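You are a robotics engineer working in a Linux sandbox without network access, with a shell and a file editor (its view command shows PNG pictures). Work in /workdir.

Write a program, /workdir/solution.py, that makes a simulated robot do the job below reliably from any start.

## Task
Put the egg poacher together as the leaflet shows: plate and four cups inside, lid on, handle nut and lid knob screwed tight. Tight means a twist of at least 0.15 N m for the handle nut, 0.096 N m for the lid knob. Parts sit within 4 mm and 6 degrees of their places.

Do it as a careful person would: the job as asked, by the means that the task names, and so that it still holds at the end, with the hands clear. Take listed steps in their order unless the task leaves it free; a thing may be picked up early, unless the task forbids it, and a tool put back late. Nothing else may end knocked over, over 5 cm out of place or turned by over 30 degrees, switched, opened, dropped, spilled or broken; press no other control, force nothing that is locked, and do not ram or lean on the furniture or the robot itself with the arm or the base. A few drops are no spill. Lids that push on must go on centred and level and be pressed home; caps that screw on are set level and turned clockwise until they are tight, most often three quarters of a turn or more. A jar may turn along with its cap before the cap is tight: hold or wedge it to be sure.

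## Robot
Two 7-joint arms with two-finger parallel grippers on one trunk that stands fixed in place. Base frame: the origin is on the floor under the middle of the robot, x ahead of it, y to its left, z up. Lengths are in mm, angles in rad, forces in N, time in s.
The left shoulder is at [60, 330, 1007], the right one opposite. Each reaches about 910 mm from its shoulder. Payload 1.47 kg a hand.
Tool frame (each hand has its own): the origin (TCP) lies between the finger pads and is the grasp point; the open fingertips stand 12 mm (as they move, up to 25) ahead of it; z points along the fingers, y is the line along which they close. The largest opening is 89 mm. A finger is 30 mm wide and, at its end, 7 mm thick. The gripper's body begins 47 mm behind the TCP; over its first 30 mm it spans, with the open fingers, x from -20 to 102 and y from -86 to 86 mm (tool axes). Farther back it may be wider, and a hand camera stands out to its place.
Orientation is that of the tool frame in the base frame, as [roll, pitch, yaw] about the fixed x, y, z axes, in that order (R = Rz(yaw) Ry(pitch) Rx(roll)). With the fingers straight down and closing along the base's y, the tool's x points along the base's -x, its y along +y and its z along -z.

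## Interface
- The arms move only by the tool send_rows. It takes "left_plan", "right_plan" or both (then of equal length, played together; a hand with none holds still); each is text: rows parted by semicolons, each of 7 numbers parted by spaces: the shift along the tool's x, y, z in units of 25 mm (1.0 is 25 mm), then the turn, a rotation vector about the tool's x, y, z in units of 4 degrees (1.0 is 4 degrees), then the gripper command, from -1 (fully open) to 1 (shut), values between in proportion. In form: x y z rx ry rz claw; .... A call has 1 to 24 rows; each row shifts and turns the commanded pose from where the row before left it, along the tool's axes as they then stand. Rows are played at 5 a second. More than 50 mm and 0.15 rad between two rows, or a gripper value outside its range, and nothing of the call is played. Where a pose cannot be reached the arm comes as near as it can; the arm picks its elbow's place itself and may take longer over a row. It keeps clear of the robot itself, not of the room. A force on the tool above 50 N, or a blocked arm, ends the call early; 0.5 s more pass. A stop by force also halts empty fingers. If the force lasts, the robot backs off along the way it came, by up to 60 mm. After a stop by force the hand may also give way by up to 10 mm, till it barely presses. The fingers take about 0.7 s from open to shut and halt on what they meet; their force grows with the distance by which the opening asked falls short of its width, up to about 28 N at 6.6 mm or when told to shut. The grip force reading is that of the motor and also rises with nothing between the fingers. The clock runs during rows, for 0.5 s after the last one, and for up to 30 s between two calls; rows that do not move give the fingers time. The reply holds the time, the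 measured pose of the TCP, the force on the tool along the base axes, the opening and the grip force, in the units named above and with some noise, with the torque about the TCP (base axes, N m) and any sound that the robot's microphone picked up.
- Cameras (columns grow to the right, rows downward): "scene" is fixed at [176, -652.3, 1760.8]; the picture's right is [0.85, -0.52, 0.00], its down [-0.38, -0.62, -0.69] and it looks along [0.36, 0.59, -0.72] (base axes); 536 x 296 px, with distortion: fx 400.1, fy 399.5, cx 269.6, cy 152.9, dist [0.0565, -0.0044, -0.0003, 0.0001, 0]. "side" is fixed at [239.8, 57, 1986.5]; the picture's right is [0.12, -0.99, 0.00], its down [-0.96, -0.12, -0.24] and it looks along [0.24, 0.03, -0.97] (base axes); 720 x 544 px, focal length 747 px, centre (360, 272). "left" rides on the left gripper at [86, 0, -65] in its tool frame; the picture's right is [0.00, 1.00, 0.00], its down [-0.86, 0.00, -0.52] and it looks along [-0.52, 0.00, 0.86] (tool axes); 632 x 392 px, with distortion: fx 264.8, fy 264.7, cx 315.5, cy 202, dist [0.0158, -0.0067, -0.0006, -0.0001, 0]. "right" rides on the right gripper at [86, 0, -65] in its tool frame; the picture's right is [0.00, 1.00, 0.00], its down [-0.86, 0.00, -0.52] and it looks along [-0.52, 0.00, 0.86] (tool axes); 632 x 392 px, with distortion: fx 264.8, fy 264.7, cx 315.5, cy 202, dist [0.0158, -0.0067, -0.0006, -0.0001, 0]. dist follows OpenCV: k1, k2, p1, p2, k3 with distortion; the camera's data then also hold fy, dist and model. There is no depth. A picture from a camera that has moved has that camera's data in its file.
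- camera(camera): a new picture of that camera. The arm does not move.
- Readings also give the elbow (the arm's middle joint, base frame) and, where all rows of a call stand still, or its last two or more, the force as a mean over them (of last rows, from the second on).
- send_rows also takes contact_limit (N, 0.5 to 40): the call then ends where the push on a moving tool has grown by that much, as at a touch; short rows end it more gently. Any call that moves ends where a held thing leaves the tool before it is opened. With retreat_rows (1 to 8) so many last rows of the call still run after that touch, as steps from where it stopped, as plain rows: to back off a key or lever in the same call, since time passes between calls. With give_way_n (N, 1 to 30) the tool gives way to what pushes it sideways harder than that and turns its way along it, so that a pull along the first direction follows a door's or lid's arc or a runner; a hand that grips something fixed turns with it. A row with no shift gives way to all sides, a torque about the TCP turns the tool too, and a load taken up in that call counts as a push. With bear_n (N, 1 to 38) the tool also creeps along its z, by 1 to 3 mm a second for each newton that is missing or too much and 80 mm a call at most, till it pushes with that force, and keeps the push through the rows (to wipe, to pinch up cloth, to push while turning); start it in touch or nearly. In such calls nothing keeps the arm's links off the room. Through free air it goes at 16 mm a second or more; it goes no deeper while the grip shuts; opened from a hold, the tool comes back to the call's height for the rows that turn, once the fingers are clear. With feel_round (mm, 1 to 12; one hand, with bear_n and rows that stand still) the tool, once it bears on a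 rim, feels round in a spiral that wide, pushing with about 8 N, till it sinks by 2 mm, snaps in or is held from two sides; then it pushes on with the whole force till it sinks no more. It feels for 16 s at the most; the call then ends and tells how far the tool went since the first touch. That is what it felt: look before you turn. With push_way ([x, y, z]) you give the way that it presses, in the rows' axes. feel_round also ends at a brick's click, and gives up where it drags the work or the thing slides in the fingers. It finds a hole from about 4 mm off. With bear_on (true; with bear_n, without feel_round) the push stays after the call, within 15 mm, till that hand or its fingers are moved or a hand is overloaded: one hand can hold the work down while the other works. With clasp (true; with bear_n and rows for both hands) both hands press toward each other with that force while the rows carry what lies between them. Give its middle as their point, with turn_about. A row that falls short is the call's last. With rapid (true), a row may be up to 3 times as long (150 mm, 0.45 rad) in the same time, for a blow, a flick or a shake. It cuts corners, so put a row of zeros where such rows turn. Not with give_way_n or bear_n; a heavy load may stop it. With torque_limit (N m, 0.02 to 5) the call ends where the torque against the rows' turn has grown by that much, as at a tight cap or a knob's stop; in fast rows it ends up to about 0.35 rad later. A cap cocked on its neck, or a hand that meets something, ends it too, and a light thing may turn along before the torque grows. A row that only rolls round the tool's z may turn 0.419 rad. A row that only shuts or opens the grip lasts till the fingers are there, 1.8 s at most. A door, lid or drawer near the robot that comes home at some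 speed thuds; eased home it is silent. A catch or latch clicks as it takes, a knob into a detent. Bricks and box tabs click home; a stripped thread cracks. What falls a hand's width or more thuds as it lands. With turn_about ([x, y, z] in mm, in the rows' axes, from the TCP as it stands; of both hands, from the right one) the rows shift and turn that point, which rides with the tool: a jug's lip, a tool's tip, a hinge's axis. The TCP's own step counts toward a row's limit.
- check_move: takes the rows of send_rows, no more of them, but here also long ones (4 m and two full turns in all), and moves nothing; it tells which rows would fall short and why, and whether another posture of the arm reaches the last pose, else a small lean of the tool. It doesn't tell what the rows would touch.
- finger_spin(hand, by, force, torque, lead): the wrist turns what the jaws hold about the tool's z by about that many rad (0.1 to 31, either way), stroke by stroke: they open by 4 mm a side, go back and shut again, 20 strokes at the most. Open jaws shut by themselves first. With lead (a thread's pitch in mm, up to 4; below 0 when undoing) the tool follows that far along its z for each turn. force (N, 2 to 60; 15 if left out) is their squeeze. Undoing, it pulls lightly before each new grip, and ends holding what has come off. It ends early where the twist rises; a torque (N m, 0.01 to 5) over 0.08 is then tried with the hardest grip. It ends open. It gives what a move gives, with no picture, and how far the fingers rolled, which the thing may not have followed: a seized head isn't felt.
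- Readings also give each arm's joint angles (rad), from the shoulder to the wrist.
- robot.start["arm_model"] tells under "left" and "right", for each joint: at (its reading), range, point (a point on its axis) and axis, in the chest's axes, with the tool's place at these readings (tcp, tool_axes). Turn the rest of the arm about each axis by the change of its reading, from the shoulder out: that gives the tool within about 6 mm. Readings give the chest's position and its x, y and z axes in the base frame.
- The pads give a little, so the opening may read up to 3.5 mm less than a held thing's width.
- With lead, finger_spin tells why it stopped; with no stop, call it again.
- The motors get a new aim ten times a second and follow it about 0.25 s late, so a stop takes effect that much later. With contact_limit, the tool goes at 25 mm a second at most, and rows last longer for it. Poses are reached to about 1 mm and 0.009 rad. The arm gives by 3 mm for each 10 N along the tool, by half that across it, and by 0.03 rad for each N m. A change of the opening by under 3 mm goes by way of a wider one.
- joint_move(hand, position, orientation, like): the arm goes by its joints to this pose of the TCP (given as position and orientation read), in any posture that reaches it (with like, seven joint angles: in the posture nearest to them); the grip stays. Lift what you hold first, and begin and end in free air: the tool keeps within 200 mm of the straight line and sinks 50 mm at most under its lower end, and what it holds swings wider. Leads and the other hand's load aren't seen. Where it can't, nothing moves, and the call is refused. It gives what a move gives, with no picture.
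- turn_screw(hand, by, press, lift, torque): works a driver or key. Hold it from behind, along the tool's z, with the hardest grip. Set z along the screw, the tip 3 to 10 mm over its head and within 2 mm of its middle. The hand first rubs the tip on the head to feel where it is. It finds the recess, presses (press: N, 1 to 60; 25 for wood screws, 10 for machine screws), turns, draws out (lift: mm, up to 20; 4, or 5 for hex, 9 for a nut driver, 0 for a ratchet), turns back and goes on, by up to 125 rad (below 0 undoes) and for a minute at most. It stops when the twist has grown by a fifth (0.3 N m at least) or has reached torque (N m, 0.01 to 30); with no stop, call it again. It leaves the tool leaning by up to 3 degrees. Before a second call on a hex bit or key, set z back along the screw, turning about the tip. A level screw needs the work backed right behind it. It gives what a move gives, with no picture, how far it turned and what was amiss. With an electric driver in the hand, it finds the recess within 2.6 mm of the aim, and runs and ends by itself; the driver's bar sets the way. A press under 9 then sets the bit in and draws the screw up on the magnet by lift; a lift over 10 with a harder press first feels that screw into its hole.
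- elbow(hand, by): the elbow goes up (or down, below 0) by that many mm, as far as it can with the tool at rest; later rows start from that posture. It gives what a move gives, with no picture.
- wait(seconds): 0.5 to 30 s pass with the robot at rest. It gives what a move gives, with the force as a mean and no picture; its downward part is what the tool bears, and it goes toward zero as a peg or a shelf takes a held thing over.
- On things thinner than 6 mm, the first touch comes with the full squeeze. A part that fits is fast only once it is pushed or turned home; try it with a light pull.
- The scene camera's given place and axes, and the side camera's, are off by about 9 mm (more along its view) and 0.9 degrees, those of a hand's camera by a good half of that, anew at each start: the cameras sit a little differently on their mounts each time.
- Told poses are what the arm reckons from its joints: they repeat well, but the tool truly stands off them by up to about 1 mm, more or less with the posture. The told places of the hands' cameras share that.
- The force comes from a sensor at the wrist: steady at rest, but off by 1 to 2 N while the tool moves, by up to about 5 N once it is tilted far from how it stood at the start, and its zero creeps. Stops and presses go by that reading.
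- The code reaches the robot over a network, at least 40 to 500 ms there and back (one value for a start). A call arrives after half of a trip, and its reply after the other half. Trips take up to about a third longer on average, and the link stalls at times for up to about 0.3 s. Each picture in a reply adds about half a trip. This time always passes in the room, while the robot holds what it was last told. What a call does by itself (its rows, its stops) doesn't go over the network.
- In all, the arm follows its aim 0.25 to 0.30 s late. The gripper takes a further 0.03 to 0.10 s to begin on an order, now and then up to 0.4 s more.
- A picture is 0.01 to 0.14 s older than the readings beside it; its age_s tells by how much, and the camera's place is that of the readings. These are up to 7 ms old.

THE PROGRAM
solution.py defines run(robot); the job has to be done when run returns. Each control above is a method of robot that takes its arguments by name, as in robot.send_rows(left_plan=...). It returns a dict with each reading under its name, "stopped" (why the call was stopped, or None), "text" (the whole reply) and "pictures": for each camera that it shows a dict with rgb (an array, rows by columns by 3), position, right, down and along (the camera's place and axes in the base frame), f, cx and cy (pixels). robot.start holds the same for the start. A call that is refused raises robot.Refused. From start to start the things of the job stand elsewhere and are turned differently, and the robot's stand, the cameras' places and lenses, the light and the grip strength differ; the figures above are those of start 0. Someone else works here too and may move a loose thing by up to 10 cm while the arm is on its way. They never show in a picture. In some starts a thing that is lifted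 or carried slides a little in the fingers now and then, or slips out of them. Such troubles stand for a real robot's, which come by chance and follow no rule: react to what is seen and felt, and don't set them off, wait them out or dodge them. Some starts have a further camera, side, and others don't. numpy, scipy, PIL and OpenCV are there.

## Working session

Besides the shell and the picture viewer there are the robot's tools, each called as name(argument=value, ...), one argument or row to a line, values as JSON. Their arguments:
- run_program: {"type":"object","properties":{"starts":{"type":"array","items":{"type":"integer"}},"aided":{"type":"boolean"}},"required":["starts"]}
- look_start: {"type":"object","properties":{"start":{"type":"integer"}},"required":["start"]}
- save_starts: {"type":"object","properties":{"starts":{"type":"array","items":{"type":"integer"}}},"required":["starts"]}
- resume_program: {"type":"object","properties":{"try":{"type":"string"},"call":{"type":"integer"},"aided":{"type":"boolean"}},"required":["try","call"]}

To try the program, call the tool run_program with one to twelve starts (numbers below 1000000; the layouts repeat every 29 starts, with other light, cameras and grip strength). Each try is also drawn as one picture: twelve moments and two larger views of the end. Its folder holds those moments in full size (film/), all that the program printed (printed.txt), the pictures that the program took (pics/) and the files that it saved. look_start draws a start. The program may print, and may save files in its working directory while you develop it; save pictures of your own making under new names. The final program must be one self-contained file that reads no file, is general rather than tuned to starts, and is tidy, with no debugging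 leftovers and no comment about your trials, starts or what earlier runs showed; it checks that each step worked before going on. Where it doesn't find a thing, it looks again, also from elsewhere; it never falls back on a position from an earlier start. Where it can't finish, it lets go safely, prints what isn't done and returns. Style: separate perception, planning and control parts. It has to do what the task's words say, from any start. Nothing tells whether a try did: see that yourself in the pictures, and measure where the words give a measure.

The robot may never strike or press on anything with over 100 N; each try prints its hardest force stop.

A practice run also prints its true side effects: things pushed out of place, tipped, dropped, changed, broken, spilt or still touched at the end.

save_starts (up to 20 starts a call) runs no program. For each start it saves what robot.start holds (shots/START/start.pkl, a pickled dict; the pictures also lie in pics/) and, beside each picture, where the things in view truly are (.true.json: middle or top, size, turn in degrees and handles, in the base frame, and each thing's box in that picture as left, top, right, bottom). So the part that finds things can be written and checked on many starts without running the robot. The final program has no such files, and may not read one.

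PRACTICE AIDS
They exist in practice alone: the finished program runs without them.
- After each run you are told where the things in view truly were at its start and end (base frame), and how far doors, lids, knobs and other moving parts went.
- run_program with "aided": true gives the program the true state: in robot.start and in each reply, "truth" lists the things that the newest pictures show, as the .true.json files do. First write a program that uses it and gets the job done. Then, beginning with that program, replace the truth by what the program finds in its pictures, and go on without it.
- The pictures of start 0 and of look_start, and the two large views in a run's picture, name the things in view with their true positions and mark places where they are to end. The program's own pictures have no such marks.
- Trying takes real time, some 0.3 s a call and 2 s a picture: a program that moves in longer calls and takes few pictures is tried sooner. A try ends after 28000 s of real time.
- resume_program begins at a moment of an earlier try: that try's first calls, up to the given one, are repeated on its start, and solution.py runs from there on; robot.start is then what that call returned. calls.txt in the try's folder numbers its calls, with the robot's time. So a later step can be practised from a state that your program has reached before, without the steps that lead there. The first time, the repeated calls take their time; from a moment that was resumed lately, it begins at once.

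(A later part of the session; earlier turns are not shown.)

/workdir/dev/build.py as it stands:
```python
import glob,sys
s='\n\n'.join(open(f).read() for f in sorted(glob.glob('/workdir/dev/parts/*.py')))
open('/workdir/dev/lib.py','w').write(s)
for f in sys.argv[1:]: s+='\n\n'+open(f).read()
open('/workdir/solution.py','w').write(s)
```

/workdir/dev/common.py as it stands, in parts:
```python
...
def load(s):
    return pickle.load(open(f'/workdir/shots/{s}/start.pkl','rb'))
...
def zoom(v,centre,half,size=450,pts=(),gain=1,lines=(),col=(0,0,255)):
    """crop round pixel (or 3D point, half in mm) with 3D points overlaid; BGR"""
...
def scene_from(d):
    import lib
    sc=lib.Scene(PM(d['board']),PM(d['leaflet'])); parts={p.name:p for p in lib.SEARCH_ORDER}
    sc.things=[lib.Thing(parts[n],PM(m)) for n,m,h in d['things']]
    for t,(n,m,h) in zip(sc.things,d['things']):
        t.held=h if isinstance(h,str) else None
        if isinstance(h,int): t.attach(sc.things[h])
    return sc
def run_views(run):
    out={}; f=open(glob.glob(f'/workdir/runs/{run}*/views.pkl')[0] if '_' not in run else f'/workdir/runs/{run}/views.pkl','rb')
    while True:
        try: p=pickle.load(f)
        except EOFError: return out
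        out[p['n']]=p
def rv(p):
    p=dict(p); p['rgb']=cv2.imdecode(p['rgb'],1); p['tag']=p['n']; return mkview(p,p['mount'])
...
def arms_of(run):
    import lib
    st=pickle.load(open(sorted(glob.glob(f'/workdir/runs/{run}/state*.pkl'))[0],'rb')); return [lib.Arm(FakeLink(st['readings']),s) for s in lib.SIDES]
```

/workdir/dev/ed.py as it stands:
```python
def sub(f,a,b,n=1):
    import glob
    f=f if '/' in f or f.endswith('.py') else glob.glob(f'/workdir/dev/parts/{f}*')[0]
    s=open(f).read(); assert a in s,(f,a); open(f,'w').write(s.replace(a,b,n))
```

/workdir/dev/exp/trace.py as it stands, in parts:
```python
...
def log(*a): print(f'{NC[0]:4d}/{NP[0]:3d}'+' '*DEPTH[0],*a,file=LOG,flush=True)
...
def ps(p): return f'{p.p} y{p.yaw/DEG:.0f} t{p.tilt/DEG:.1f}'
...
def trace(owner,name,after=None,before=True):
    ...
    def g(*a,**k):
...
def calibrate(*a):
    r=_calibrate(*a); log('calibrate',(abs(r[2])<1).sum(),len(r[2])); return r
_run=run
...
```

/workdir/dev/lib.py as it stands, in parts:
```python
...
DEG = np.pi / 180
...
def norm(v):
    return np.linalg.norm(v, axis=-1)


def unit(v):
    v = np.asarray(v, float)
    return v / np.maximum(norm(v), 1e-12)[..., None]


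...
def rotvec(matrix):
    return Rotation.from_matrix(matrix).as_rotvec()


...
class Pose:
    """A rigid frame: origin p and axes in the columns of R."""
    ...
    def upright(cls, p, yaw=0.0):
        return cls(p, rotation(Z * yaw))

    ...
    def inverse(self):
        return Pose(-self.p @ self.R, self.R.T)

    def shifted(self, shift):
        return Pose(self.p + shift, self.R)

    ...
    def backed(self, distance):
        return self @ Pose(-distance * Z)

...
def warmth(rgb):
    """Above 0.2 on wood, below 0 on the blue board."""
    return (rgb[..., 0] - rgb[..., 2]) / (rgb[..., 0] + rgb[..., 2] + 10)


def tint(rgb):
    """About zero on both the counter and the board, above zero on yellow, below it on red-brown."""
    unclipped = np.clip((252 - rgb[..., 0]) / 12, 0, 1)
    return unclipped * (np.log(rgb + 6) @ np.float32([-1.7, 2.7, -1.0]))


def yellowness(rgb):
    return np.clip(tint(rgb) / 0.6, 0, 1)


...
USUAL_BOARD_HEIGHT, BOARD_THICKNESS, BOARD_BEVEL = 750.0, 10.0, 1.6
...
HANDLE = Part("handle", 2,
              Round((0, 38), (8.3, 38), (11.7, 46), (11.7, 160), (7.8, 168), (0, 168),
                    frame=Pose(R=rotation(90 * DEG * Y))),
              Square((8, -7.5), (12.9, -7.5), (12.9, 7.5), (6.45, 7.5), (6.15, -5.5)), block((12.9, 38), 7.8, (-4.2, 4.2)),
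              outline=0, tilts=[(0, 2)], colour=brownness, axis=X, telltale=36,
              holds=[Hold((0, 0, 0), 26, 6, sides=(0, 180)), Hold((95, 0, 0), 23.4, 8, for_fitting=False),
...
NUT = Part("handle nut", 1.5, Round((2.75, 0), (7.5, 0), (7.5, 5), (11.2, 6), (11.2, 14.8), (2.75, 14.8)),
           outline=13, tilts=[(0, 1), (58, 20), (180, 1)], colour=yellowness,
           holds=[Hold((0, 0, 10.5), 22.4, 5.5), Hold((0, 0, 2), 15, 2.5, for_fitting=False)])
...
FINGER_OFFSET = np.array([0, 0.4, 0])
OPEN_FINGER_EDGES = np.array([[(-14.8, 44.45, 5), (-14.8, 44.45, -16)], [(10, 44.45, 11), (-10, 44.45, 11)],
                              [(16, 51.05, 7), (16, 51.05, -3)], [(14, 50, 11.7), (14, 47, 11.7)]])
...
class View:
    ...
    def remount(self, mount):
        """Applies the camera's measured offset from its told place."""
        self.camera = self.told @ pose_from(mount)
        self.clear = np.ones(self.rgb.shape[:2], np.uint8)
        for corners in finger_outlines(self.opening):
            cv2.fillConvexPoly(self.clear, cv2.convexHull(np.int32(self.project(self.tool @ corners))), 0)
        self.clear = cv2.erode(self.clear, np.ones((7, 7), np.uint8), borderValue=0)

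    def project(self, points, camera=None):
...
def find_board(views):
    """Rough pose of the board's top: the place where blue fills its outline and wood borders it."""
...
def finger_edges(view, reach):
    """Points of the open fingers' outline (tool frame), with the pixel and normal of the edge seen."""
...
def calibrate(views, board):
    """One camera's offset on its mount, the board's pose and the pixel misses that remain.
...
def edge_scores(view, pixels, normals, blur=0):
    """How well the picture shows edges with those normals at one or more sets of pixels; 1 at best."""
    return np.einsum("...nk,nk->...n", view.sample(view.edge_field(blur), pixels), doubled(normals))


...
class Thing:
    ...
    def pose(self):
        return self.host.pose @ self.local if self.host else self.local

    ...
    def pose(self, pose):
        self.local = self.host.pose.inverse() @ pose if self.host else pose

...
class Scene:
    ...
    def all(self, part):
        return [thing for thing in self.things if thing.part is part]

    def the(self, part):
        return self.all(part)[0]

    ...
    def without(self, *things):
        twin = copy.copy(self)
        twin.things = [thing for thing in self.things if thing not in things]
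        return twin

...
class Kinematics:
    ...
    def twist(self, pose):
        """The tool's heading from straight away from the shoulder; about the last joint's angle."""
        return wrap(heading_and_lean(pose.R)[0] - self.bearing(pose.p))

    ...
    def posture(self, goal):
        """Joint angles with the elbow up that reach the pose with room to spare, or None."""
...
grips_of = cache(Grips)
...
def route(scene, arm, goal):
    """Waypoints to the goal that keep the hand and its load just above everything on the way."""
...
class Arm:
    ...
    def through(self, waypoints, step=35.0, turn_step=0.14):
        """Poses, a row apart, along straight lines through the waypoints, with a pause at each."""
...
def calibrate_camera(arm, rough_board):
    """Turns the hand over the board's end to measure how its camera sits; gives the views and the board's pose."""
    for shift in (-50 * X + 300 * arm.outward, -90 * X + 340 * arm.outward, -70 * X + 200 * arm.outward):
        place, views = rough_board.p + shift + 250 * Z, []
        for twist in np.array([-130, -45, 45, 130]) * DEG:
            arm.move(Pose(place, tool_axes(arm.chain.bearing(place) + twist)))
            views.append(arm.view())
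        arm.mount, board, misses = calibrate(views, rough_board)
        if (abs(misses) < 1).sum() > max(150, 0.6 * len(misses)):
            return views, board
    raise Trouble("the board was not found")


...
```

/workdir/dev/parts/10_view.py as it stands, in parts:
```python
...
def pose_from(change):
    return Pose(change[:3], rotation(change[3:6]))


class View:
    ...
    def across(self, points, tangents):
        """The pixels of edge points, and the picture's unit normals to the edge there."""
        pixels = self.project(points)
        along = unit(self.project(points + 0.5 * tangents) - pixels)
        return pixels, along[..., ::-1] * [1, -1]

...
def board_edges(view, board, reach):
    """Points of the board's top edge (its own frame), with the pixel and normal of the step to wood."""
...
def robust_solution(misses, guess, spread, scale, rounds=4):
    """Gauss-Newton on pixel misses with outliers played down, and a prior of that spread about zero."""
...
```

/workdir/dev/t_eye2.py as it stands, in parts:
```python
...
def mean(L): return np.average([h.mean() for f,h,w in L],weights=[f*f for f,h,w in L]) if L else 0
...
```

```bash
cd /workdir/dev; cat parts/10_view.py parts/11_fit.py
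```

```text
# ======================================================================================
# Perception
# ======================================================================================

def pose_from(change):
    return Pose(change[:3], rotation(change[3:6]))


class View:
    """A hand camera's picture with the place it was taken from."""

    def __init__(self, picture, opening, mount=np.zeros(6)):
        self.rgb = cv2.GaussianBlur(picture["rgb"].astype(np.float32), (0, 0), 0.7)
        self.focal = np.array([picture["f"], picture.get("fy", picture["f"])])
        self.centre = np.array([picture["cx"], picture["cy"]])
        self.distortion = np.array(picture.get("dist", np.zeros(5)), float)
        axes = np.array([picture["right"], picture["down"], picture["along"]]).T
        self.told = Pose(picture["position"], Rotation.from_matrix(axes).as_matrix())
        self.tool, self.opening = self.told @ CAMERA_ON_TOOL.inverse(), opening
        self.screen, self._fields = None, {}
        self.remount(mount)

    def remount(self, mount):
        """Applies the camera's measured offset from its told place."""
        self.camera = self.told @ pose_from(mount)
        self.clear = np.ones(self.rgb.shape[:2], np.uint8)
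        for corners in finger_outlines(self.opening):
            cv2.fillConvexPoly(self.clear, cv2.convexHull(np.int32(self.project(self.tool @ corners))), 0)
        self.clear = cv2.erode(self.clear, np.ones((7, 7), np.uint8), borderValue=0)

    def project(self, points, camera=None):
        camera = camera or self.camera
        local = (points - camera.p) @ camera.R
        x, y = np.moveaxis(np.clip(local[..., :2] / np.maximum(local[..., 2:], 1), -1.6, 1.6), -1, 0)
        k1, k2, p1, p2, k3 = self.distortion
        r2 = x * x + y * y
        gain = 1 + r2 * (k1 + r2 * (k2 + r2 * k3))
        return self.centre + self.focal * np.stack([x * gain + 2 * p1 * x * y + p2 * (r2 + 2 * x * x),
                                                    y * gain + 2 * p2 * x * y + p1 * (r2 + 2 * y * y)], -1)

    def sample(self, image, pixels):
        """Values at pixel positions; zero outside the picture."""
        grid = np.float32(pixels).reshape(len(pixels), -1, 2)
        return cv2.remap(image, grid, None, cv2.INTER_LINEAR).reshape(pixels.shape[:-1] + image.shape[2:])

    def shows(self, pixels):
        return self.sample(self.clear, pixels) > 0

    def behind(self, screen):
        """The same view, knowing what stands in the way."""
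        twin = copy.copy(self)
        twin.screen = screen
        return twin

    def sees(self, points):
        hidden = self.screen.hides(points, self.camera.p) if self.screen else np.False_
        return self.shows(self.project(points)) & ~hidden

    def across(self, points, tangents):
        """The pixels of edge points, and the picture's unit normals to the edge there."""
        pixels = self.project(points)
        along = unit(self.project(points + 0.5 * tangents) - pixels)
        return pixels, along[..., ::-1] * [1, -1]

    def profiles(self, pixels, normals, offsets):
        """Colours along the normals, averaged over three pixels of the edge."""
        line = pixels[:, None] + offsets[:, None] * normals[:, None]
        along = normals[:, None, ::-1] * [-1, 1]
        return sum(self.sample(self.rgb, line + k * along) for k in (-1, 0, 1)) / 3

    def edge_field(self, blur):
        if blur not in self._fields:
            self._fields[blur] = widened(self.edge_field(0), blur) if blur else thin_edges(self.rgb)
        return self._fields[blur]


def thin_edges(rgb):
    """Edges of any contrast, as vectors of twice their normal's angle."""
    root = np.sqrt(rgb + 10)
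    du, dv = (cv2.Sobel(root, -1, *order) / 8 for order in ((1, 0), (0, 1)))
    uu, vv, uv = ((a * b).sum(2) for a, b in ((du, du), (dv, dv), (du, dv)))
    power = uu + vv
    crest = power / (cv2.dilate(power, np.ones((3, 3))) + 1e-9)
    weight = crest / (power + 0.01 + 4 * np.median(np.append(power[power > 0], 0)))
    return np.float32(np.dstack([(uu - vv) * weight, 2 * uv * weight]))


def widened(field, blur):
    return cv2.GaussianBlur(field, (0, 0), blur) * np.float32(np.hypot(1, blur))


def doubled(normals):
    return np.float32(np.stack([normals[:, 0] ** 2 - normals[:, 1] ** 2, 2 * normals.prod(1)], -1))


def refined_peaks(values, index):
    """The sub-sample place of each row's peak at that index."""
    rows, index = np.arange(len(values)), np.clip(index, 1, values.shape[1] - 2)
    before, at, after = (values[rows, index + k] for k in (-1, 0, 1))
    return index + np.clip(0.5 * (after - before) / np.maximum(2 * at - before - after, 1e-6), -1, 1)


class Grid:
    """A level raster; its rows run along x."""

    def __init__(self, low, high, step):
        self.xy = np.stack(np.meshgrid(*(np.arange(a, b + 1e-6, step) for a, b in zip(low[:2], high[:2])), indexing="ij"), -1)

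    def points(self, z=0.0):
        return np.dstack([self.xy, np.broadcast_to(z, self.xy.shape[:2])])

    def average(self, views, measure, z):
        """The mean over the views of a measure of what they show at that height (channels last)."""
        total, count = 0.0, 0.3
        for view in views:
            pixels = view.project(self.points(z))
            shown = view.shows(pixels)[..., None]
            total, count = total + shown * np.atleast_3d(measure(view.sample(view.rgb, pixels))), count + shown
        return np.float32(total / count)


def correlate(image, template):
    return sum(cv2.filter2D(image[..., k].copy(), -1, np.float32(layer), borderType=cv2.BORDER_CONSTANT)
               for k, layer in enumerate(np.moveaxis(np.atleast_3d(template), 2, 0)))


def find_board(views):
    """Rough pose of the board's top: the place where blue fills its outline and wood borders it."""
    grid, window = Grid((200, -900), (1150, 900), 6), Grid((-510, -510), (510, 510), 6).points()
    blue = grid.average(views, lambda rgb: 1.0 * (warmth(rgb) < -0.03) - (warmth(rgb) > 0.2), USUAL_BOARD_HEIGHT)
    best = (-np.inf, None)
    for yaw in np.arange(-90, 90, 2) * DEG:
        outside = (abs(window @ rotation(Z * yaw))[..., :2] - BOARD_HALF).max(-1)
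        fits = correlate(blue, np.sign(-outside) * (abs(outside) < 36))
        if fits.max() > best[0]:
            best = (fits.max(), Pose.upright(grid.points(USUAL_BOARD_HEIGHT).reshape(-1, 3)[fits.argmax()], yaw))
    return best[1]


def board_edges(view, board, reach):
    """Points of the board's top edge (its own frame), with the pixel and normal of the step to wood."""
    points, outward = [], []
    for axis, sign in itertools.product((0, 1), (1, -1)):
        run = np.arange(20 - BOARD_HALF[1 - axis], BOARD_HALF[1 - axis] - 20, 5)
        points += [sign * BOARD_HALF[axis] * np.eye(3)[axis] + np.outer(run, np.eye(3)[1 - axis])]
        outward += [np.tile(sign * np.eye(3)[axis], (len(run), 1))]
    points, outward = np.vstack(points), np.vstack(outward) @ board.R.T
    pixels, normals = view.across(board @ points, np.cross(outward, Z))
    offsets = np.arange(-reach - 4, reach + 4.1, 0.5)
    colours = view.profiles(pixels, normals, offsets)
    blueness = colours[..., 2] - 0.45 * colours[..., 0]
    step = blueness[:, 7:-9] - blueness[:, 9:-7]
    index, rows = step.argmax(1), np.arange(len(step))
    found = pixels + (0.5 * refined_peaks(step, index) - reach)[:, None] * normals
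    good = (view.shows(found) & (warmth(colours[rows, index]) < 0) & (warmth(colours[rows, index + 16]) > 0.2)
            & (((view.camera.p - board @ points) * outward).sum(1) < 0))
    return points[good], found[good], normals[good]


def finger_edges(view, reach):
    """Points of the open fingers' outline (tool frame), with the pixel and normal of the edge seen."""
    lines = np.array([line * [1, sign, 1] + FINGER_OFFSET for line in OPEN_FINGER_EDGES for sign in (1, -1)])
    points = np.linspace(lines[:, 0], lines[:, 1], 8).reshape(-1, 3)
    tangents = np.tile(unit(lines[:, 1] - lines[:, 0]), (8, 1))
    pixels, normals = view.across(view.tool @ points, tangents @ view.tool.R.T)
    colours = view.profiles(pixels, normals, np.arange(-reach - 0.5, reach + 0.6, 0.5))
    step = norm(colours[:, 2:] - colours[:, :-2])
    found = pixels + (0.5 * refined_peaks(step, step.argmax(1)) - reach)[:, None] * normals
    good = (step.max(1) > 12) & (pixels[:, 1] < len(view.rgb) - reach - 3)
    return points[good], found[good], normals[good]


def calibrate(views, board):
    """One camera's offset on its mount, the board's pose and the pixel misses that remain.

    The views differ in heading only, which ties the camera to the tool's axis; the open
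    fingers tie it along that axis.
    """
    spread = np.array([6, 6, 6, 0.01, 0.01, 0.01, 30, 30, 30, 0.003, 0.003, 0.05])
    guess = np.zeros(12)
    for board_reach, finger_reach in ((24, 0), (10, 0), (5, 30), (4, 10), (3, 3)):
        on_board = [board_edges(view, board @ pose_from(guess[6:]), board_reach) for view in views]
        on_fingers = [finger_edges(view, finger_reach) for view in views if finger_reach]

        def misses(x):
            frames = [board @ pose_from(x[6:])] * len(views) + [view.tool for view in views]
            return np.concatenate([
                ((view.project(frame @ points, view.told @ pose_from(x)) - found) * normals).sum(1)
                for view, frame, (points, found, normals) in zip(2 * views, frames, on_board + on_fingers)])

        guess = robust_solution(misses, guess, spread, max(board_reach, finger_reach) / 8)
        for view in views:
            view.remount(guess[:6])
    return guess[:6], (board @ pose_from(guess[6:])).shifted(BOARD_BEVEL * Z), misses(guess)


def robust_solution(misses, guess, spread, scale, rounds=4):
    """Gauss-Newton on pixel misses with outliers played down, and a prior of that spread about zero."""
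    for _ in range(rounds):
        miss = misses(guess)
        slopes = np.array([misses(guess + 1e-3 * d) - miss for d in np.diag(spread)]) / 1e-3
        weighted = slopes / (1 + (miss / scale) ** 2)
        guess = guess - spread * np.linalg.solve(weighted @ slopes.T + np.eye(len(guess)),
                                                 weighted @ miss + guess / spread)
    return guess
CHANCE_MATCH = 0.12


def edge_scores(view, pixels, normals, blur=0):
    """How well the picture shows edges with those normals at one or more sets of pixels; 1 at best."""
    return np.einsum("...nk,nk->...n", view.sample(view.edge_field(blur), pixels), doubled(normals))


def visible_edges(views, shape, pose):
    """For each view that shows some of the shape's edges: the view, their points and their tangents."""
    for view in views:
        points, tangents = shape.edges(pose.inverse() @ view.camera.p)
        shown = view.sees(pose @ points) if len(points) else []
        if sum(shown) > 3:
            yield view, pose @ points[shown], tangents[shown] @ pose.R.T


def match(views, shape, pose, blur=0):
    """The share of the shape's edge points that the views show at that pose, and how many there are."""
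    scores = [edge_scores(view, *view.across(*edges), blur) for view, *edges in visible_edges(views, shape, pose)]
    count = sum(len(s) for s in scores) + 10
    return sum(s.sum() for s in scores) / count, count


def evidence(score, count):
    """How many more edge points are matched than by chance."""
    return (score - CHANCE_MATCH) * count


def nearest_edges(view, points, tangents, reach):
    """Which edge points have an edge of the picture near them, with its pixel and normal."""
    pixels, normals = view.across(points, tangents)
    offsets = np.arange(-reach - 0.5, reach + 0.6, 0.5)
    colours = view.profiles(pixels, normals, offsets)
    step = norm(colours[:, 2:] - colours[:, :-2])
    peaks = np.zeros_like(step)
    peaks[:, 1:-1] = step[:, 1:-1] * (step[:, 1:-1] >= np.maximum(step[:, 2:], step[:, :-2]))
    index = (np.sqrt(peaks) / (1 + (offsets[1:-1] / (0.6 * reach)) ** 2)).argmax(1)
    good = peaks[np.arange(len(index)), index] > 4
    found = pixels + (0.5 * refined_peaks(step, index) - reach)[:, None] * normals
    return points[good], found[good], normals[good]


class Fit:
    """Fits a shape to the edges in some views, starting from a guessed pose.

    `spread` tells how unsure the guess is: three shifts (mm) and three turns (degrees) along
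    and about the axes of `frame`, which is by default level and at the shape's middle.
    """

    def __init__(self, views, shape, guess, spread, frame=None):
        self.views, self.shape, self.guess = views, shape, guess
        self.frame = frame or Pose(guess @ shape.middle)
        self.spread = np.maximum(spread, 0.01) * np.repeat([1, DEG], 3)
        self.change = np.zeros(6)
        self.score, self.count = 0.0, 0

    def _motion(self, change):
        return self.frame @ pose_from(change) @ self.frame.inverse()

    pose = property(lambda self: self._motion(self.change) @ self.guess)
    evidence = property(lambda self: evidence(self.score, self.count))
    strayed = property(lambda self: norm(self.change / self.spread) > 4)

    def _take_best(self, steps, blur):
        """Makes the best of these changes, and gives them all, ranked."""
        total, self.count = np.zeros(len(steps)), 10
        undo = self._motion(self.change).inverse()
        nudges = [self._motion(self.change + 1e-3 * d) @ undo for d in np.eye(6)]
        for view, points, tangents in visible_edges(self.views, self.shape, self.pose):
            pixels, normals = view.across(points, tangents)
            slopes = np.array([view.project(nudge @ points) for nudge in nudges]) - pixels
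            shifts = np.tensordot(np.float32(steps), np.float32(slopes / 1e-3), 1)
            total += edge_scores(view, np.float32(pixels) + shifts, normals, blur).sum(1)
            self.count += len(points)
        order = np.argsort(0.002 * (((self.change + steps) / self.spread) ** 2).sum(1) - total / self.count)
        self.change, self.score = self.change + steps[order[0]], total[order[0]] / self.count
        return steps[order]

    def scan(self, axes=(0, 1), blur=1, count=25):
        """Tries a lattice of changes in those components, out to twice their spread."""
        steps = np.zeros((count ** len(axes), 6))
        steps[:, axes] = list(itertools.product(np.linspace(-2, 2, count), repeat=len(axes)))
        self._take_best(steps * self.spread, blur)
        return self

    def search(self, blurs=(2, 1, 1, 0), tries=400):
        """Tries random changes, ever closer round the best ones and on ever sharper edges."""
        random, factor = np.random.default_rng(0), np.diag(self.spread)
        for blur in blurs:
            steps = random.standard_normal((tries, 6)) @ factor.T
            steps[0] = 0
            best = self._take_best(steps, blur)[:tries // 16]
            best = (best - best[0]) / self.spread
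            factor = self.spread[:, None] * np.linalg.cholesky(0.6 * best.T @ best / len(best) + 1e-3 * np.eye(6))
        return self

    def polish(self, reaches=(2.5, 2.0)):
        """Draws the shape onto the nearest edges, to a fraction of a pixel."""
        for reach in reaches:
            undo = self._motion(self.change).inverse()
            seen = [(view, *nearest_edges(view, points, tangents, reach))
                    for view, points, tangents in visible_edges(self.views, self.shape, self.pose)]

            def misses(change):
                motion = self._motion(change) @ undo
                return np.concatenate([np.zeros(0)] + [((view.project(motion @ points) - found) * normals).sum(1)
                                                       for view, points, found, normals in seen]) / 2

            self.change = robust_solution(misses, self.change, self.spread, reach / 8, rounds=3)
        self.score, self.count = match(self.views, self.shape, self.pose)
        return self
```

```bash
cd /workdir/dev; cat >> common.py <<'E'
def first_views(run,n=10):
    f=open(f'/workdir/runs/{run}/views.pkl','rb'); return [pickle.load(f) for _ in range(n)]
def runs(pat): return sorted(d.split('/')[-2] for d in glob.glob(f'/workdir/runs/{pat}*/views.pkl'))
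E
cat > t_cal2.py <<'E'
from lib import *; from common import *; import sys
k,n=map(int,sys.argv[1].split('/')); zs=[]
for run in runs(sys.argv[2])[k::n]:
    P=first_views(run); 
    for p in P: p['mount']=np.zeros(6)
    vs=[rv(p) for p in P]; rough=find_board(vs[:2])
    for side,views in (('L',vs[2:6]),('R',vs[6:10])):
        mount,board,miss=calibrate(views,rough)[:3]
        fe=[finger_edges(v,3) for v in views]; fm=np.concatenate([((v.project(v.tool@p)-f)*nn).sum(1) for v,(p,f,nn) in zip(views,fe)])
        zs.append(board.p[2]-750)
        if abs(zs[-1])>0.9 or len(sys.argv)>3: print(run,side,'z%.1f'%zs[-1],mount[:3].round(1),(mount[3:]/DEG).round(2),'fing',(abs(fm)<1).sum(),len(fm),'op',[p['opening'] for p in P[2:]][(side=='R')*4],flush=True)
print(len(zs),'mean %.2f sd %.2f'%(np.mean(zs),np.std(zs)))
E
./py t_cal2.py 0/2 '02[1-4]' > /tmp/r0.txt 2>&1 & ./py t_cal2.py 1/2 '02[1-4]' > /tmp/r1.txt 2>&1; wait; cat /tmp/r0.txt /tmp/r1.txt
```

```text
022_start55 L z0.9 [ 4.7 -2.   2. ] [-0.4  -0.11 -0.19] fing 189 210 op 88.8
023_start69 R z1.9 [-2.   1.9  6.4] [-0.12 -0.18  0.  ] fing 180 197 op 88.7
023_start73 R z-1.0 [0.6 3.5 2.8] [ 0.09 -0.77 -0.24] fing 198 213 op 88.8
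023_start79 L z-1.2 [ 6.1  4.1 -0.5] [-0.25  0.26  0.02] fing 231 237 op 88.8
024_start106 L z-0.9 [ 1.  -3.8  4.3] [-0.13 -0.32  0.26] fing 167 189 op 88.7
024_start89 L z-1.2 [ 2.7 -1.1 -0.2] [-0.07  0.18  0.12] fing 193 209 op 88.9
40 mean -0.11 sd 0.65
023_start81 L z-1.5 [ 3.1 -2.  -0.5] [ 0.63  0.08 -0.07] fing 193 210 op 88.8
023_start84 L z-2.1 [ 0.4  6.1 10.2] [-0.33  0.07  0.48] fing 214 223 op 88.9
024_start109 L z5.9 [ 3.5 -2.   1.4] [-0.18  0.32 -0.14] fing 102 146 op 89.0
024_start115 L z-2.4 [ -1.4  -4.2 -11.9] [-0.06  0.14 -0.37] fing 206 211 op 88.9
024_start92 L z8.3 [ 0.7 -0.4  2.7] [-0.15  0.13  0.06] fing 76 131 op 88.8
40 mean 0.15 sd 1.74
```

```bash
cd /workdir/dev; cat > /tmp/a.py <<'E'
from lib import *; from common import *
rows=[]
for run in ('024_start92','024_start109','024_start115'):
    P=first_views(run); ims=[]
    for p in (P[2],P[4]):
        v=rv(p); im=v.raw[...,::-1].copy()
        lines=np.array([line*[1,s,1]+FINGER_OFFSET for line in OPEN_FINGER_EDGES for s in (1,-1)])
        for l in lines: cv2.polylines(im,[np.int32(v.project(v.tool@l))],False,(0,0,255),1)
        v.remount(np.zeros(6))
        for l in lines: cv2.polylines(im,[np.int32(v.project(v.tool@l))],False,(0,255,0),1)
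        ims.append(im[130:])
    rows.append(np.hstack(ims))
cv2.imwrite('/tmp/m.png',np.vstack(rows))
E
./py /tmp/a.py
```

```text
(no output)
```

View /tmp/m.png

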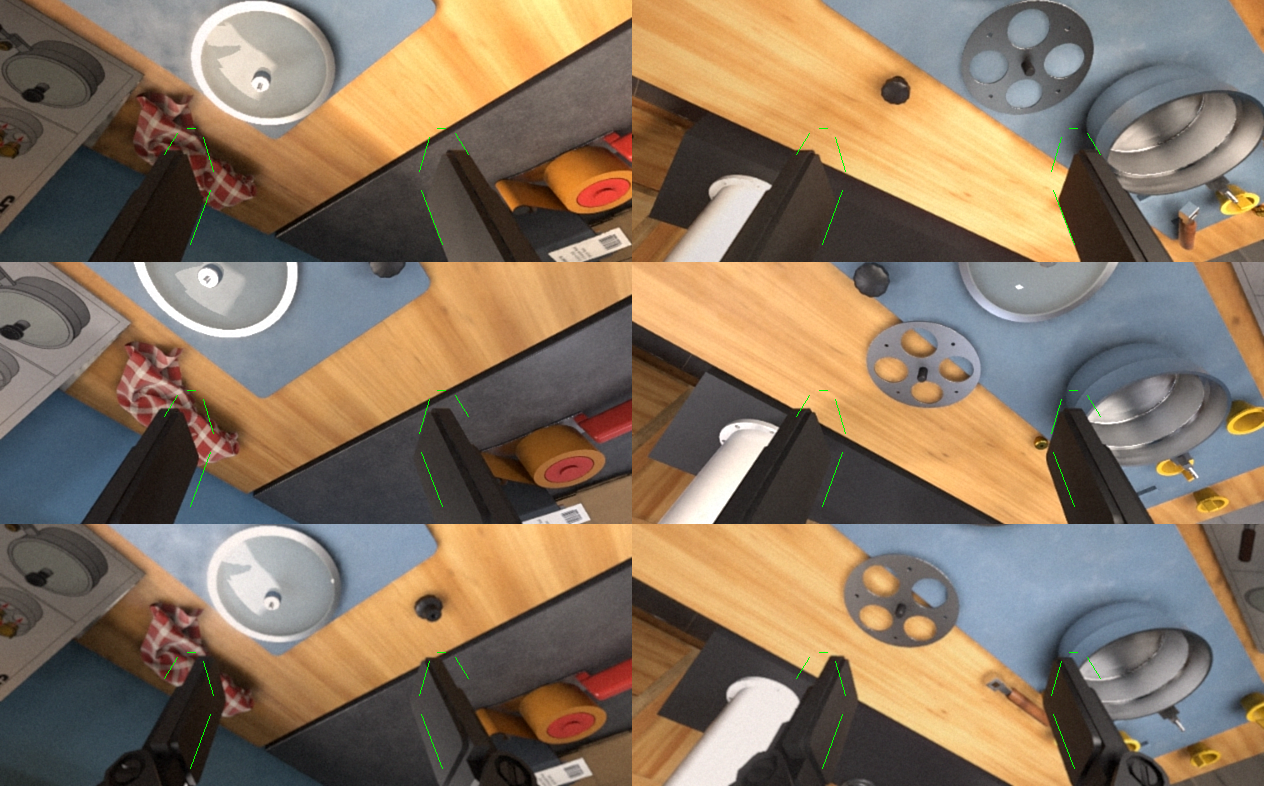

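```bash
cd /workdir/dev; cat > /tmp/e.py <<'E'
from ed import sub
sub('10','''def finger_edges(view, reach):
    """Points of the open fingers' outline (tool frame), with the pixel and normal of the edge seen."""
    lines = np.array([line * [1, sign, 1] + FINGER_OFFSET for line in OPEN_FINGER_EDGES for sign in (1, -1)])
    points = np.linspace(lines[:, 0], lines[:, 1], 8).reshape(-1, 3)
    tangents = np.tile(unit(lines[:, 1] - lines[:, 0]), (8, 1))
    pixels, normals = view.across(view.tool @ points, tangents @ view.tool.R.T)
''','''def finger_outline(view, tool):
    """Points of the open fingers' outline (tool frame), with their pixels and normals for that pose of the tool."""
    lines = np.array([line * [1, sign, 1] + FINGER_OFFSET for line in OPEN_FINGER_EDGES for sign in (1, -1)])
    points = np.linspace(lines[:, 0], lines[:, 1], 8).reshape(-1, 3)
    return points, *view.across(tool @ points, np.tile(unit(lines[:, 1] - lines[:, 0]), (8, 1)) @ tool.R.T)


def finger_edges(view, reach):
    """Points of the open fingers' outline (tool frame), with the pixel and normal of the edge seen."""
    points, pixels, normals = finger_outline(view, view.tool)
''')
a=open('parts/10_view.py').read(); i=a.index('def calibrate('); j=a.index('def robust_solution')
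a=a[:i]+'''def axial_correction(views):
    """The motion of the camera along and about the tool's axis that puts the fingers where the views show them."""
    slips = [Pose.upright(z * Z, yaw * DEG) for z in np.arange(-24, 24.1, 0.75) for yaw in np.arange(-2, 2.1, 0.5)]
    best = max(slips, key=lambda slip: sum(edge_scores(view, *finger_outline(view, view.tool @ slip)[1:], 2).sum()
                                           for view in views))
    return views[0].tool @ (views[0].tool @ best).inverse()


def calibrate(views, board):
    """One camera's offset on its mount and the board's pose, or None if the views do not bear them out.

    The views differ in heading only, which ties the camera to the tool's axis; the open
    fingers tie it along that axis.
    """
    guess = np.zeros(12)
    for reach in (24, 10, 5):
        guess = refined_calibration(views, board, guess, reach)
    correction = axial_correction(views)
    mount, board = views[0].told.inverse() @ correction @ views[0].camera, correction @ board
    guess[:6] = *mount.p, *rotvec(mount.R)
    for reach in (6, 4, 3):
        guess = refined_calibration(views, board, guess, reach, with_fingers=True)
    board = board @ pose_from(guess[6:])
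    shown = min(sum(len(board_edges(view, board, 1)[0]) for view in views) / 150,
                np.mean([edge_scores(view, *finger_outline(view, view.tool)[1:]) for view in views]) / 0.3)
    return (guess[:6], board.shifted(BOARD_BEVEL * Z)) if shown > 1 else None


def refined_calibration(views, board, guess, reach, with_fingers=False):
    """Improves a guess at the offsets of the camera and the board from the edges within that many pixels."""
    for view in views:
        view.remount(guess[:6])
    edges = [board_edges(view, board @ pose_from(guess[6:]), reach) for view in views]
    edges += [finger_edges(view, reach) for view in views if with_fingers]

    def misses(x):
        frames = [board @ pose_from(x[6:])] * len(views) + [view.tool for view in views]
        return np.concatenate([((view.project(frame @ points, view.told @ pose_from(x)) - found) * normals).sum(1)
                               for view, frame, (points, found, normals) in zip(2 * views, frames, edges)])

    guess = robust_solution(misses, guess, np.array([6, 6, 6, 0.01, 0.01, 0.01, 30, 30, 30, 0.003, 0.003, 0.05]), reach / 8)
    for view in views:
        view.remount(guess[:6])
    return guess


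'''+a[j:]
open('parts/10_view.py','w').write(a)
sub('32','''        arm.mount, board, misses = calibrate(views, rough_board)
        if (abs(misses) < 1).sum() > max(150, 0.6 * len(misses)):
            return views, board
''','''        if result := calibrate(views, rough_board):
            arm.mount, board = result
            return views, board
''')
sub('exp/trace.py',"log('calibrate',(abs(r[2])<1).sum(),len(r[2]))","log('calibrate',r and (r[0][:3],r[1].p))")
sub('t_cal2.py',"mount,board,miss=calibrate(views,rough)[:3]","mount,board=calibrate(views,rough); Q.append((sum(len(board_edges(view, board.shifted(-BOARD_BEVEL*Z), 1)[0]) for view in views),np.mean([edge_scores(view, *finger_outline(view, view.tool)[1:]) for view in views]),np.mean([edge_scores(view, *finger_outline(view, view.tool.backed(3))[1:]) for view in views])))")
sub('t_cal2.py',"zs=[]","zs=[]; Q=[]")
open('t_cal2.py','a').write("print(np.min(Q,0),np.max(Q,0))\n")
E
./py /tmp/e.py; python3 build.py exp/trace.py; ./py t_cal2.py 0/2 '02[1-4]' > /tmp/r0.txt 2>&1 & ./py t_cal2.py 1/2 '02[1-4]' > /tmp/r1.txt 2>&1; wait; cat /tmp/r0.txt /tmp/r1.txt
```

```text
022_start55 L z0.9 [ 4.7 -2.   2.1] [-0.39 -0.11 -0.19] fing 190 211 op 88.8
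023_start69 R z1.9 [-2.   1.9  6.4] [-0.12 -0.17 -0.01] fing 182 199 op 88.7
023_start73 R z-1.0 [0.6 3.5 2.8] [ 0.09 -0.78 -0.23] fing 198 213 op 88.8
023_start79 L z-1.3 [ 6.1  4.1 -0.5] [-0.25  0.26  0.01] fing 231 237 op 88.8
024_start89 L z-1.2 [ 2.7 -1.1 -0.2] [-0.07  0.18  0.11] fing 193 209 op 88.9
40 mean -0.11 sd 0.65
[390.     0.53   0.21] [920.     0.78   0.35]
023_start81 L z-1.5 [ 3.2 -2.  -0.5] [ 0.63  0.07 -0.06] fing 193 210 op 88.8
023_start84 L z-2.1 [ 0.4  6.1 10.2] [-0.33  0.07  0.48] fing 214 223 op 88.9
024_start115 L z-2.4 [ -1.4  -4.2 -11.9] [-0.06  0.14 -0.37] fing 205 211 op 88.9
024_start92 L z-1.0 [ 0.3 -5.2 10.7] [-0.15  0.23 -0.07] fing 157 171 op 88.8
40 mean -0.23 sd 0.66
[515.     0.54   0.2 ] [903.     0.78   0.36]
```

```bash
cd /workdir/dev; sed -n 196,204p ../runs/024_start109/calls.txt; cat > /tmp/a.py <<'E'
from lib import *; from common import *
run='024_start109'; V=run_views(run); p=V[47]; sc=scene_from(p['state']); arms=arms_of(run); L,R=arms
h=sc.the(HANDLE); G=grips_of(HANDLE); g=[G.all[i] for i in np.flatnonzero(G.coaxial) if norm(G.all[i].pose.p-(95,-0.4,17.4))<0.2][0]
goal=(h.pose@g.pose).backed(100); L.aim=L.home
print(ps(goal),goal.R,L.chain.twist(goal)/DEG,L.chain.posture(goal), 'right',ps(PM(p['tool'])),p['tool'])
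w=route(sc.without(h),L,goal); print([x.p for x in w])
for q in L.through(w)[::2]: print(q.p,L.chain.posture(q))
print(L.chain.limits.T)
E
./py /tmp/a.py; ls ../runs/024_start109/film
```

```text
196 360.6 s send_rows
197 360.7 s camera
198 361.6 s check_move
199 367.1 s send_rows
200 368.1 s send_rows
201 369.2 s send_rows
202 370.0 s send_rows
203 370.9 s send_rows
204 373.0 s send_rows
[612.9  82.7 988.3] yaw -0.1 tilt 110.9 [[ 0.5   0.61 -0.62]
 [-0.   -0.71 -0.7 ]
 [-0.87  0.35 -0.36]] 50.62044722173068 None right [530.8 -12.3 987.2] yaw 179.6 tilt 110.7 [[ -0.5    0.62  -0.61 530.79]
 [  0.     0.7    0.71 -12.26]
 [  0.87   0.35  -0.35 987.23]
 [  0.     0.     0.     1.  ]]
[array([612.95,  82.72, 988.3 ])]
[ 404.86  490.85 1036.55] [-0.45 -0.27 -0.01  2.11  0.03  1.38 -0.43]
[ 434.59  432.54 1029.66] [-0.34 -0.13 -0.    1.98  0.12  1.51 -0.27]
[ 464.32  374.24 1022.77] [-0.25  0.03  0.    1.83  0.22  1.62 -0.12]
[ 494.04  315.93 1015.87] [-0.17  0.2   0.    1.67  0.35  1.72  0.02]
[ 523.77  257.63 1008.98] [-0.11  0.38  0.01  1.49  0.48  1.81  0.16]
[ 553.5   199.33 1002.08] [-0.05  0.59  0.01  1.27  0.63  1.91  0.32]
[583.22 141.02 995.19] [-0.    0.83  0.02  0.99  0.8   2.01  0.5 ]
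[612.95  82.72 988.3 ] None
[[-3.05 -2.02 -3.05 -0.05 -3.05 -1.66 -3.05]
 [ 3.05  2.06  3.05  3.16  3.05  3.11  3.05]]
00_0s.png
01_18s.png
02_40s.png
03_90s.png
04_113s.png
05_138s.png
06_174s.png
07_206s.png
08_243s.png
09_291s.png
10_345s.png
11_401s.png
```

View /workdir/runs/024_start109/film.png

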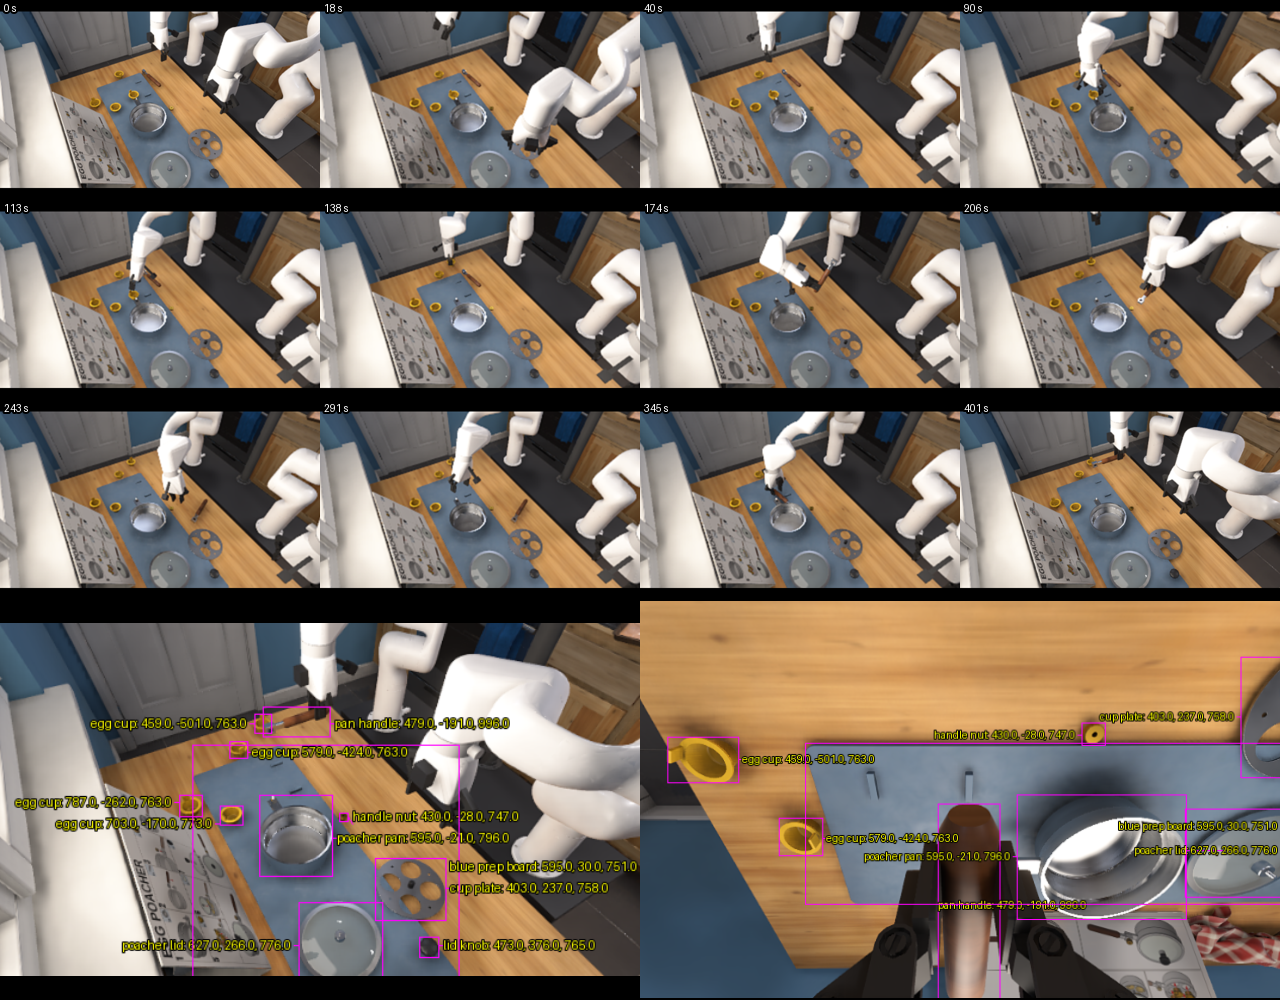

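```bash
cd /workdir/runs; grep -B7 -A3 "did not get where" 024_start89/log.txt | cut -c1-250; echo; grep -A16 "DROP handle nut" 024_start107/log.txt | cut -c1-200; cd ../dev; cat > /tmp/a.py <<'E'
from lib import *; from common import *; import re
run='024_start107'; V=run_views(run); n=[int(l[5:8]) for l in open(f'../runs/{run}/log.txt') if 'no way' in l][0]
sc=scene_from(V[n+1]['state']); t=sc.the(NUT); print(n)
cv2.imwrite('/tmp/m.png',np.hstack([zoom(v,t.middle,60,pts=t.pose@NUT.edges(t.pose.inverse()@v.camera.p)[0]) for v in map(rv,(V[n-2],V[n-1],V[n]))]))
E
./py /tmp/a.py
```

```text
 126/ 32 DROP handle nut 50 [607.2 -89.  852.5] y-0 t0.6
 132/ 32   . joint_move {} None   p [ 388.2  520.  1039.8] F [-0.1, -0.2, -0.7] Tz -0.01 op 88.8
 132/ 32 locate handle nut
 141/ 35   = refind handle nut fit [ 558.7 -170.   756.8] y-70 t56.6 s0.32 n384 ch[-0.6 -1.1 -1.5][-0.3  0.1  0.1] c0.30 | err [-45.3 -72.2  -0.2] y-3 t90  11s
 150/ 38   = refind handle nut fit [ 558.7 -170.4  756.3] y-93 t58.3 s0.32 n714 ch[-0.  -0.1 -0.2][-0.5  0.   0.1] c0.29 | err [-45.3 -72.7  -0.9] y-3 t90  19s
 159/ 41   = refind handle nut fit [ 541.5 -189.5  755.9] y92 t66.7 s0.25 n356 ch[-0.1  0.  -0.2][-0.2  0.  -0. ] c0.27 | err [-62.3 -78.7  -2.3] y-3 t90  9s
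 168/ 44   = refind handle nut fit [ 542.8 -188.1  756.2] y106 t58.7 s0.24 n672 ch[ 0.2  0.1 -0. ][ 0.2  0.6 -0.5] c0.27 | err [-61.3 -77.7  -0.9] y-3 t90  15s
 168/ 44  = parking  None  
 168/ 44  = handover  None  
 168/ 44  = parking  None  
 169/ 44 locate handle nut
 178/ 47   = refind handle nut fit [ 542.  -189.1  756. ] y109 t64.7 s0.26 n357 ch[-0.  -0.2 -0.1][-0.7 -0.1  0.1] c0.27 | err [-62.  -78.4  -1.9] y-3 t90  10s
 187/ 50   = refind handle nut fit [462.  -33.6 739.2] y144 t46.5 s0.39 n217 ch[ 1.9 -1.1 -4. ][0.7 0.8 0.1] c0.32 | err [-146.    74.   -16.8] y-3 t90  
 196/ 53   = refind handle nut fit [585.6 -99.4 764.6] y180 t180.0 s0.25 n145 ch[-0.6  0.2 -0.1][-0. -0. -0.] c0.31 | err [-18.4   4.6  -3.8] y-3 t90  8s
 205/ 56   = refind handle nut fit [585.4 -97.6 764.6] y180 t180.0 s0.25 n282 ch[-0.5  0.3 -0.1][-0.  0. -0.] c0.29 | err [-18.7   6.4  -3.8] y-3 t90  15s
 214/ 59   = refind handle nut None  12s
 223/ 62   = refind handle nut None  14sTraceback (most recent call last):
  File "/tmp/a.py", line 2, in <module>
    run='024_start107'; V=run_views(run); n=[int(l[5:8]) for l in open(f'../runs/{run}/log.txt') if 'no way' in l][0]
                                            ~~~~~~~~~~~~~~~~~~~~~~~~~~~~~~~~~~~~~~~~~~~~~~~~~~~~~~~~~~~~~~~~~~~~~~^^^
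IndexError: list index out of range
```

View /tmp/m.png

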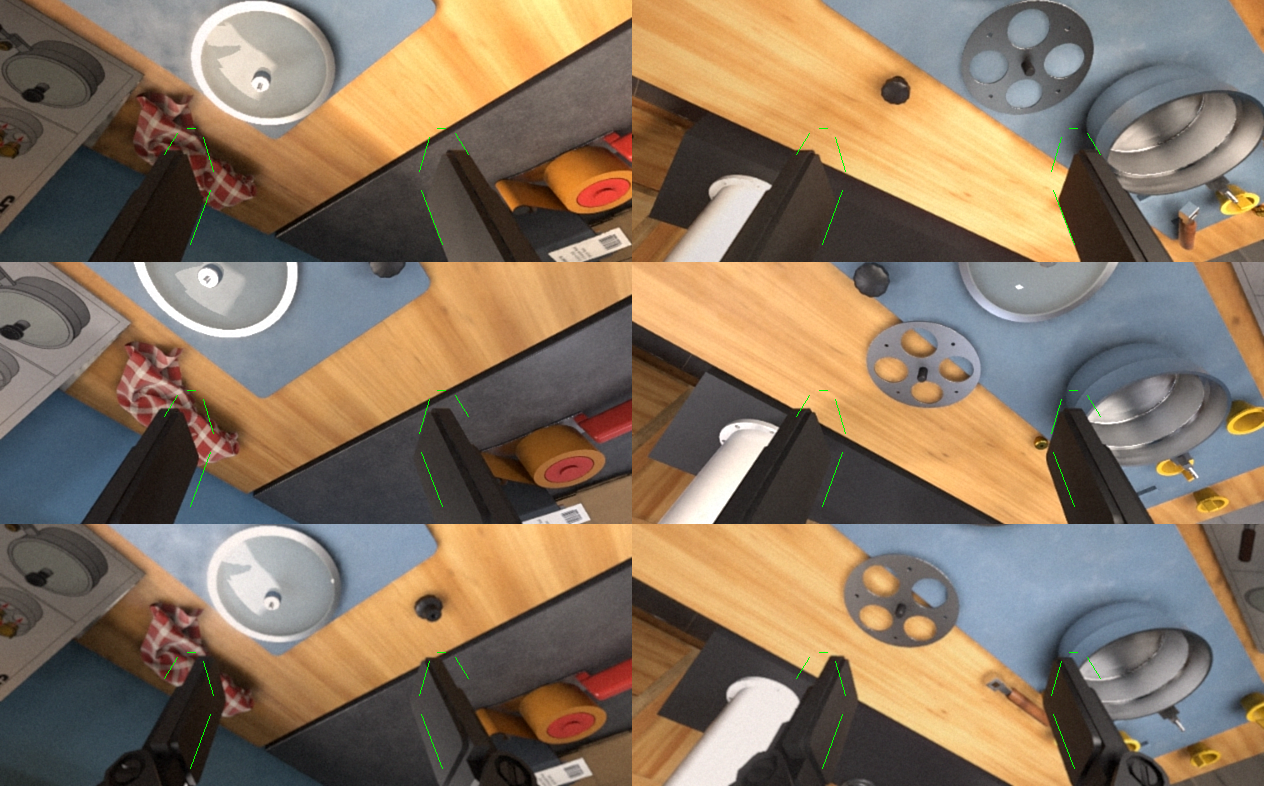

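```bash
cd /workdir/dev; cat > /tmp/a.py <<'E'
from lib import *; from common import *; import re
run='024_start107'; V=run_views(run)
vs=[rv(V[n]) for n in (33,36)]
cv2.imwrite('/tmp/m.png',np.vstack([np.hstack([v.raw[...,::-1] for v in vs]),np.hstack([np.uint8(255*np.dstack([yellowness(v.rgb)]*3)) for v in vs])]))
del V
for run in runs('02[1-4]'):
    P=first_views(run); o=[]
    for p in (P[3],P[7]):
        v=rv(p); w=warmth(v.rgb); t=tint(v.rgb); b=(w<-0.05)&(v.rgb.mean(-1)>100); k=(w>0.25)&(v.rgb.mean(-1)>110)
        o+=[np.median(t[b]),np.median(t[k])]
    print(run[-4:],np.round(o,2),end=' | ')
E
./py /tmp/a.py; grep -n "OUT OF\|CHECK" ../runs/024_start89/log.txt | cut -c1-220
```

```text
rt16 [0.14 0.03 0.16 0.03] | rt17 [0.12 0.02 0.13 0.04] | art7 [0.09 0.   0.14 0.  ] | art9 [0.15 0.05 0.14 0.02] | rt30 [ 0.19  0.06  0.11 -0.01] | rt31 [0.2  0.04 0.18 0.04] | rt33 [0.19 0.07 0.18 0.03] | rt34 [ 0.09 -0.01  0.09 -0.05] | rt42 [ 0.1   0.    0.09 -0.02] | rt43 [0.09 0.   0.12 0.03] | rt47 [0.13 0.   0.21 0.04] | rt48 [0.21 0.1  0.22 0.06] | rt49 [0.14 0.03 0.11 0.01] | rt51 [ 0.14  0.04  0.1  -0.01] | rt55 [0.13 0.04 0.14 0.04] | rt57 [0.21 0.13 0.15 0.  ] | rt59 [0.14 0.06 0.18 0.1 ] | rt64 [0.16 0.03 0.14 0.03] | rt66 [ 0.11  0.04  0.07 -0.03] | rt68 [0.17 0.   0.22 0.1 ] | rt69 [ 0.11  0.    0.11 -0.02] | rt70 [0.13 0.03 0.11 0.  ] | rt73 [0.12 0.05 0.15 0.04] | rt76 [0.15 0.07 0.15 0.05] | rt79 [ 0.1  -0.01  0.09 -0.04] | rt81 [ 0.14  0.04  0.07 -0.02] | rt82 [0.15 0.04 0.15 0.01] | rt84 [0.12 0.03 0.2  0.1 ] | t100 [0.22 0.08 0.19 0.04] | t101 [ 0.16  0.    0.11 -0.  ] | t106 [0.1  0.   0.14 0.03] | t107 [0.14 0.   0.17 0.  ] | t108 [0.06 0.   0.14 0.03] | t109 [ 0.09 -0.04  0.08 -0.05] | t113 [0.11 0.   0.13 0.  ] | t115 [ 0.09 -0.    0.15  0.01] | rt89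 [0.1  0.04 0.15 0.05] | rt90 [0.15 0.07 0.17 0.02] | rt91 [ 0.09 -0.01  0.1  -0.01] | rt92 [0.07 0.   0.13 0.02] | 30:  88/ 25   CHECK left hand would fall short: row 8, 9, 10, 11, 12 (row 8: joint 1 at its end (1 is at the shoulder); short by 3.0 mm and 0.122 rad; another posture of the arm reaches the last pose)
148: 493/111   . send_rows {} None OUT OF REACH  p [551.6  69.7 884.1] F [-0.3, 0.3, -1.2] Tz 0.01 op 55.9
149: 494/111   . send_rows {} None OUT OF REACH  p [551.5  69.8 884.3] F [-0.4, 0.2, -1.1] Tz 0.0 op 55.9
150: 496/111   . send_rows {} None OUT OF REACH  p [553.9  67.5 895.6] F [-0.4, 0.4, -1.1] Tz 0.0 op 55.9
```

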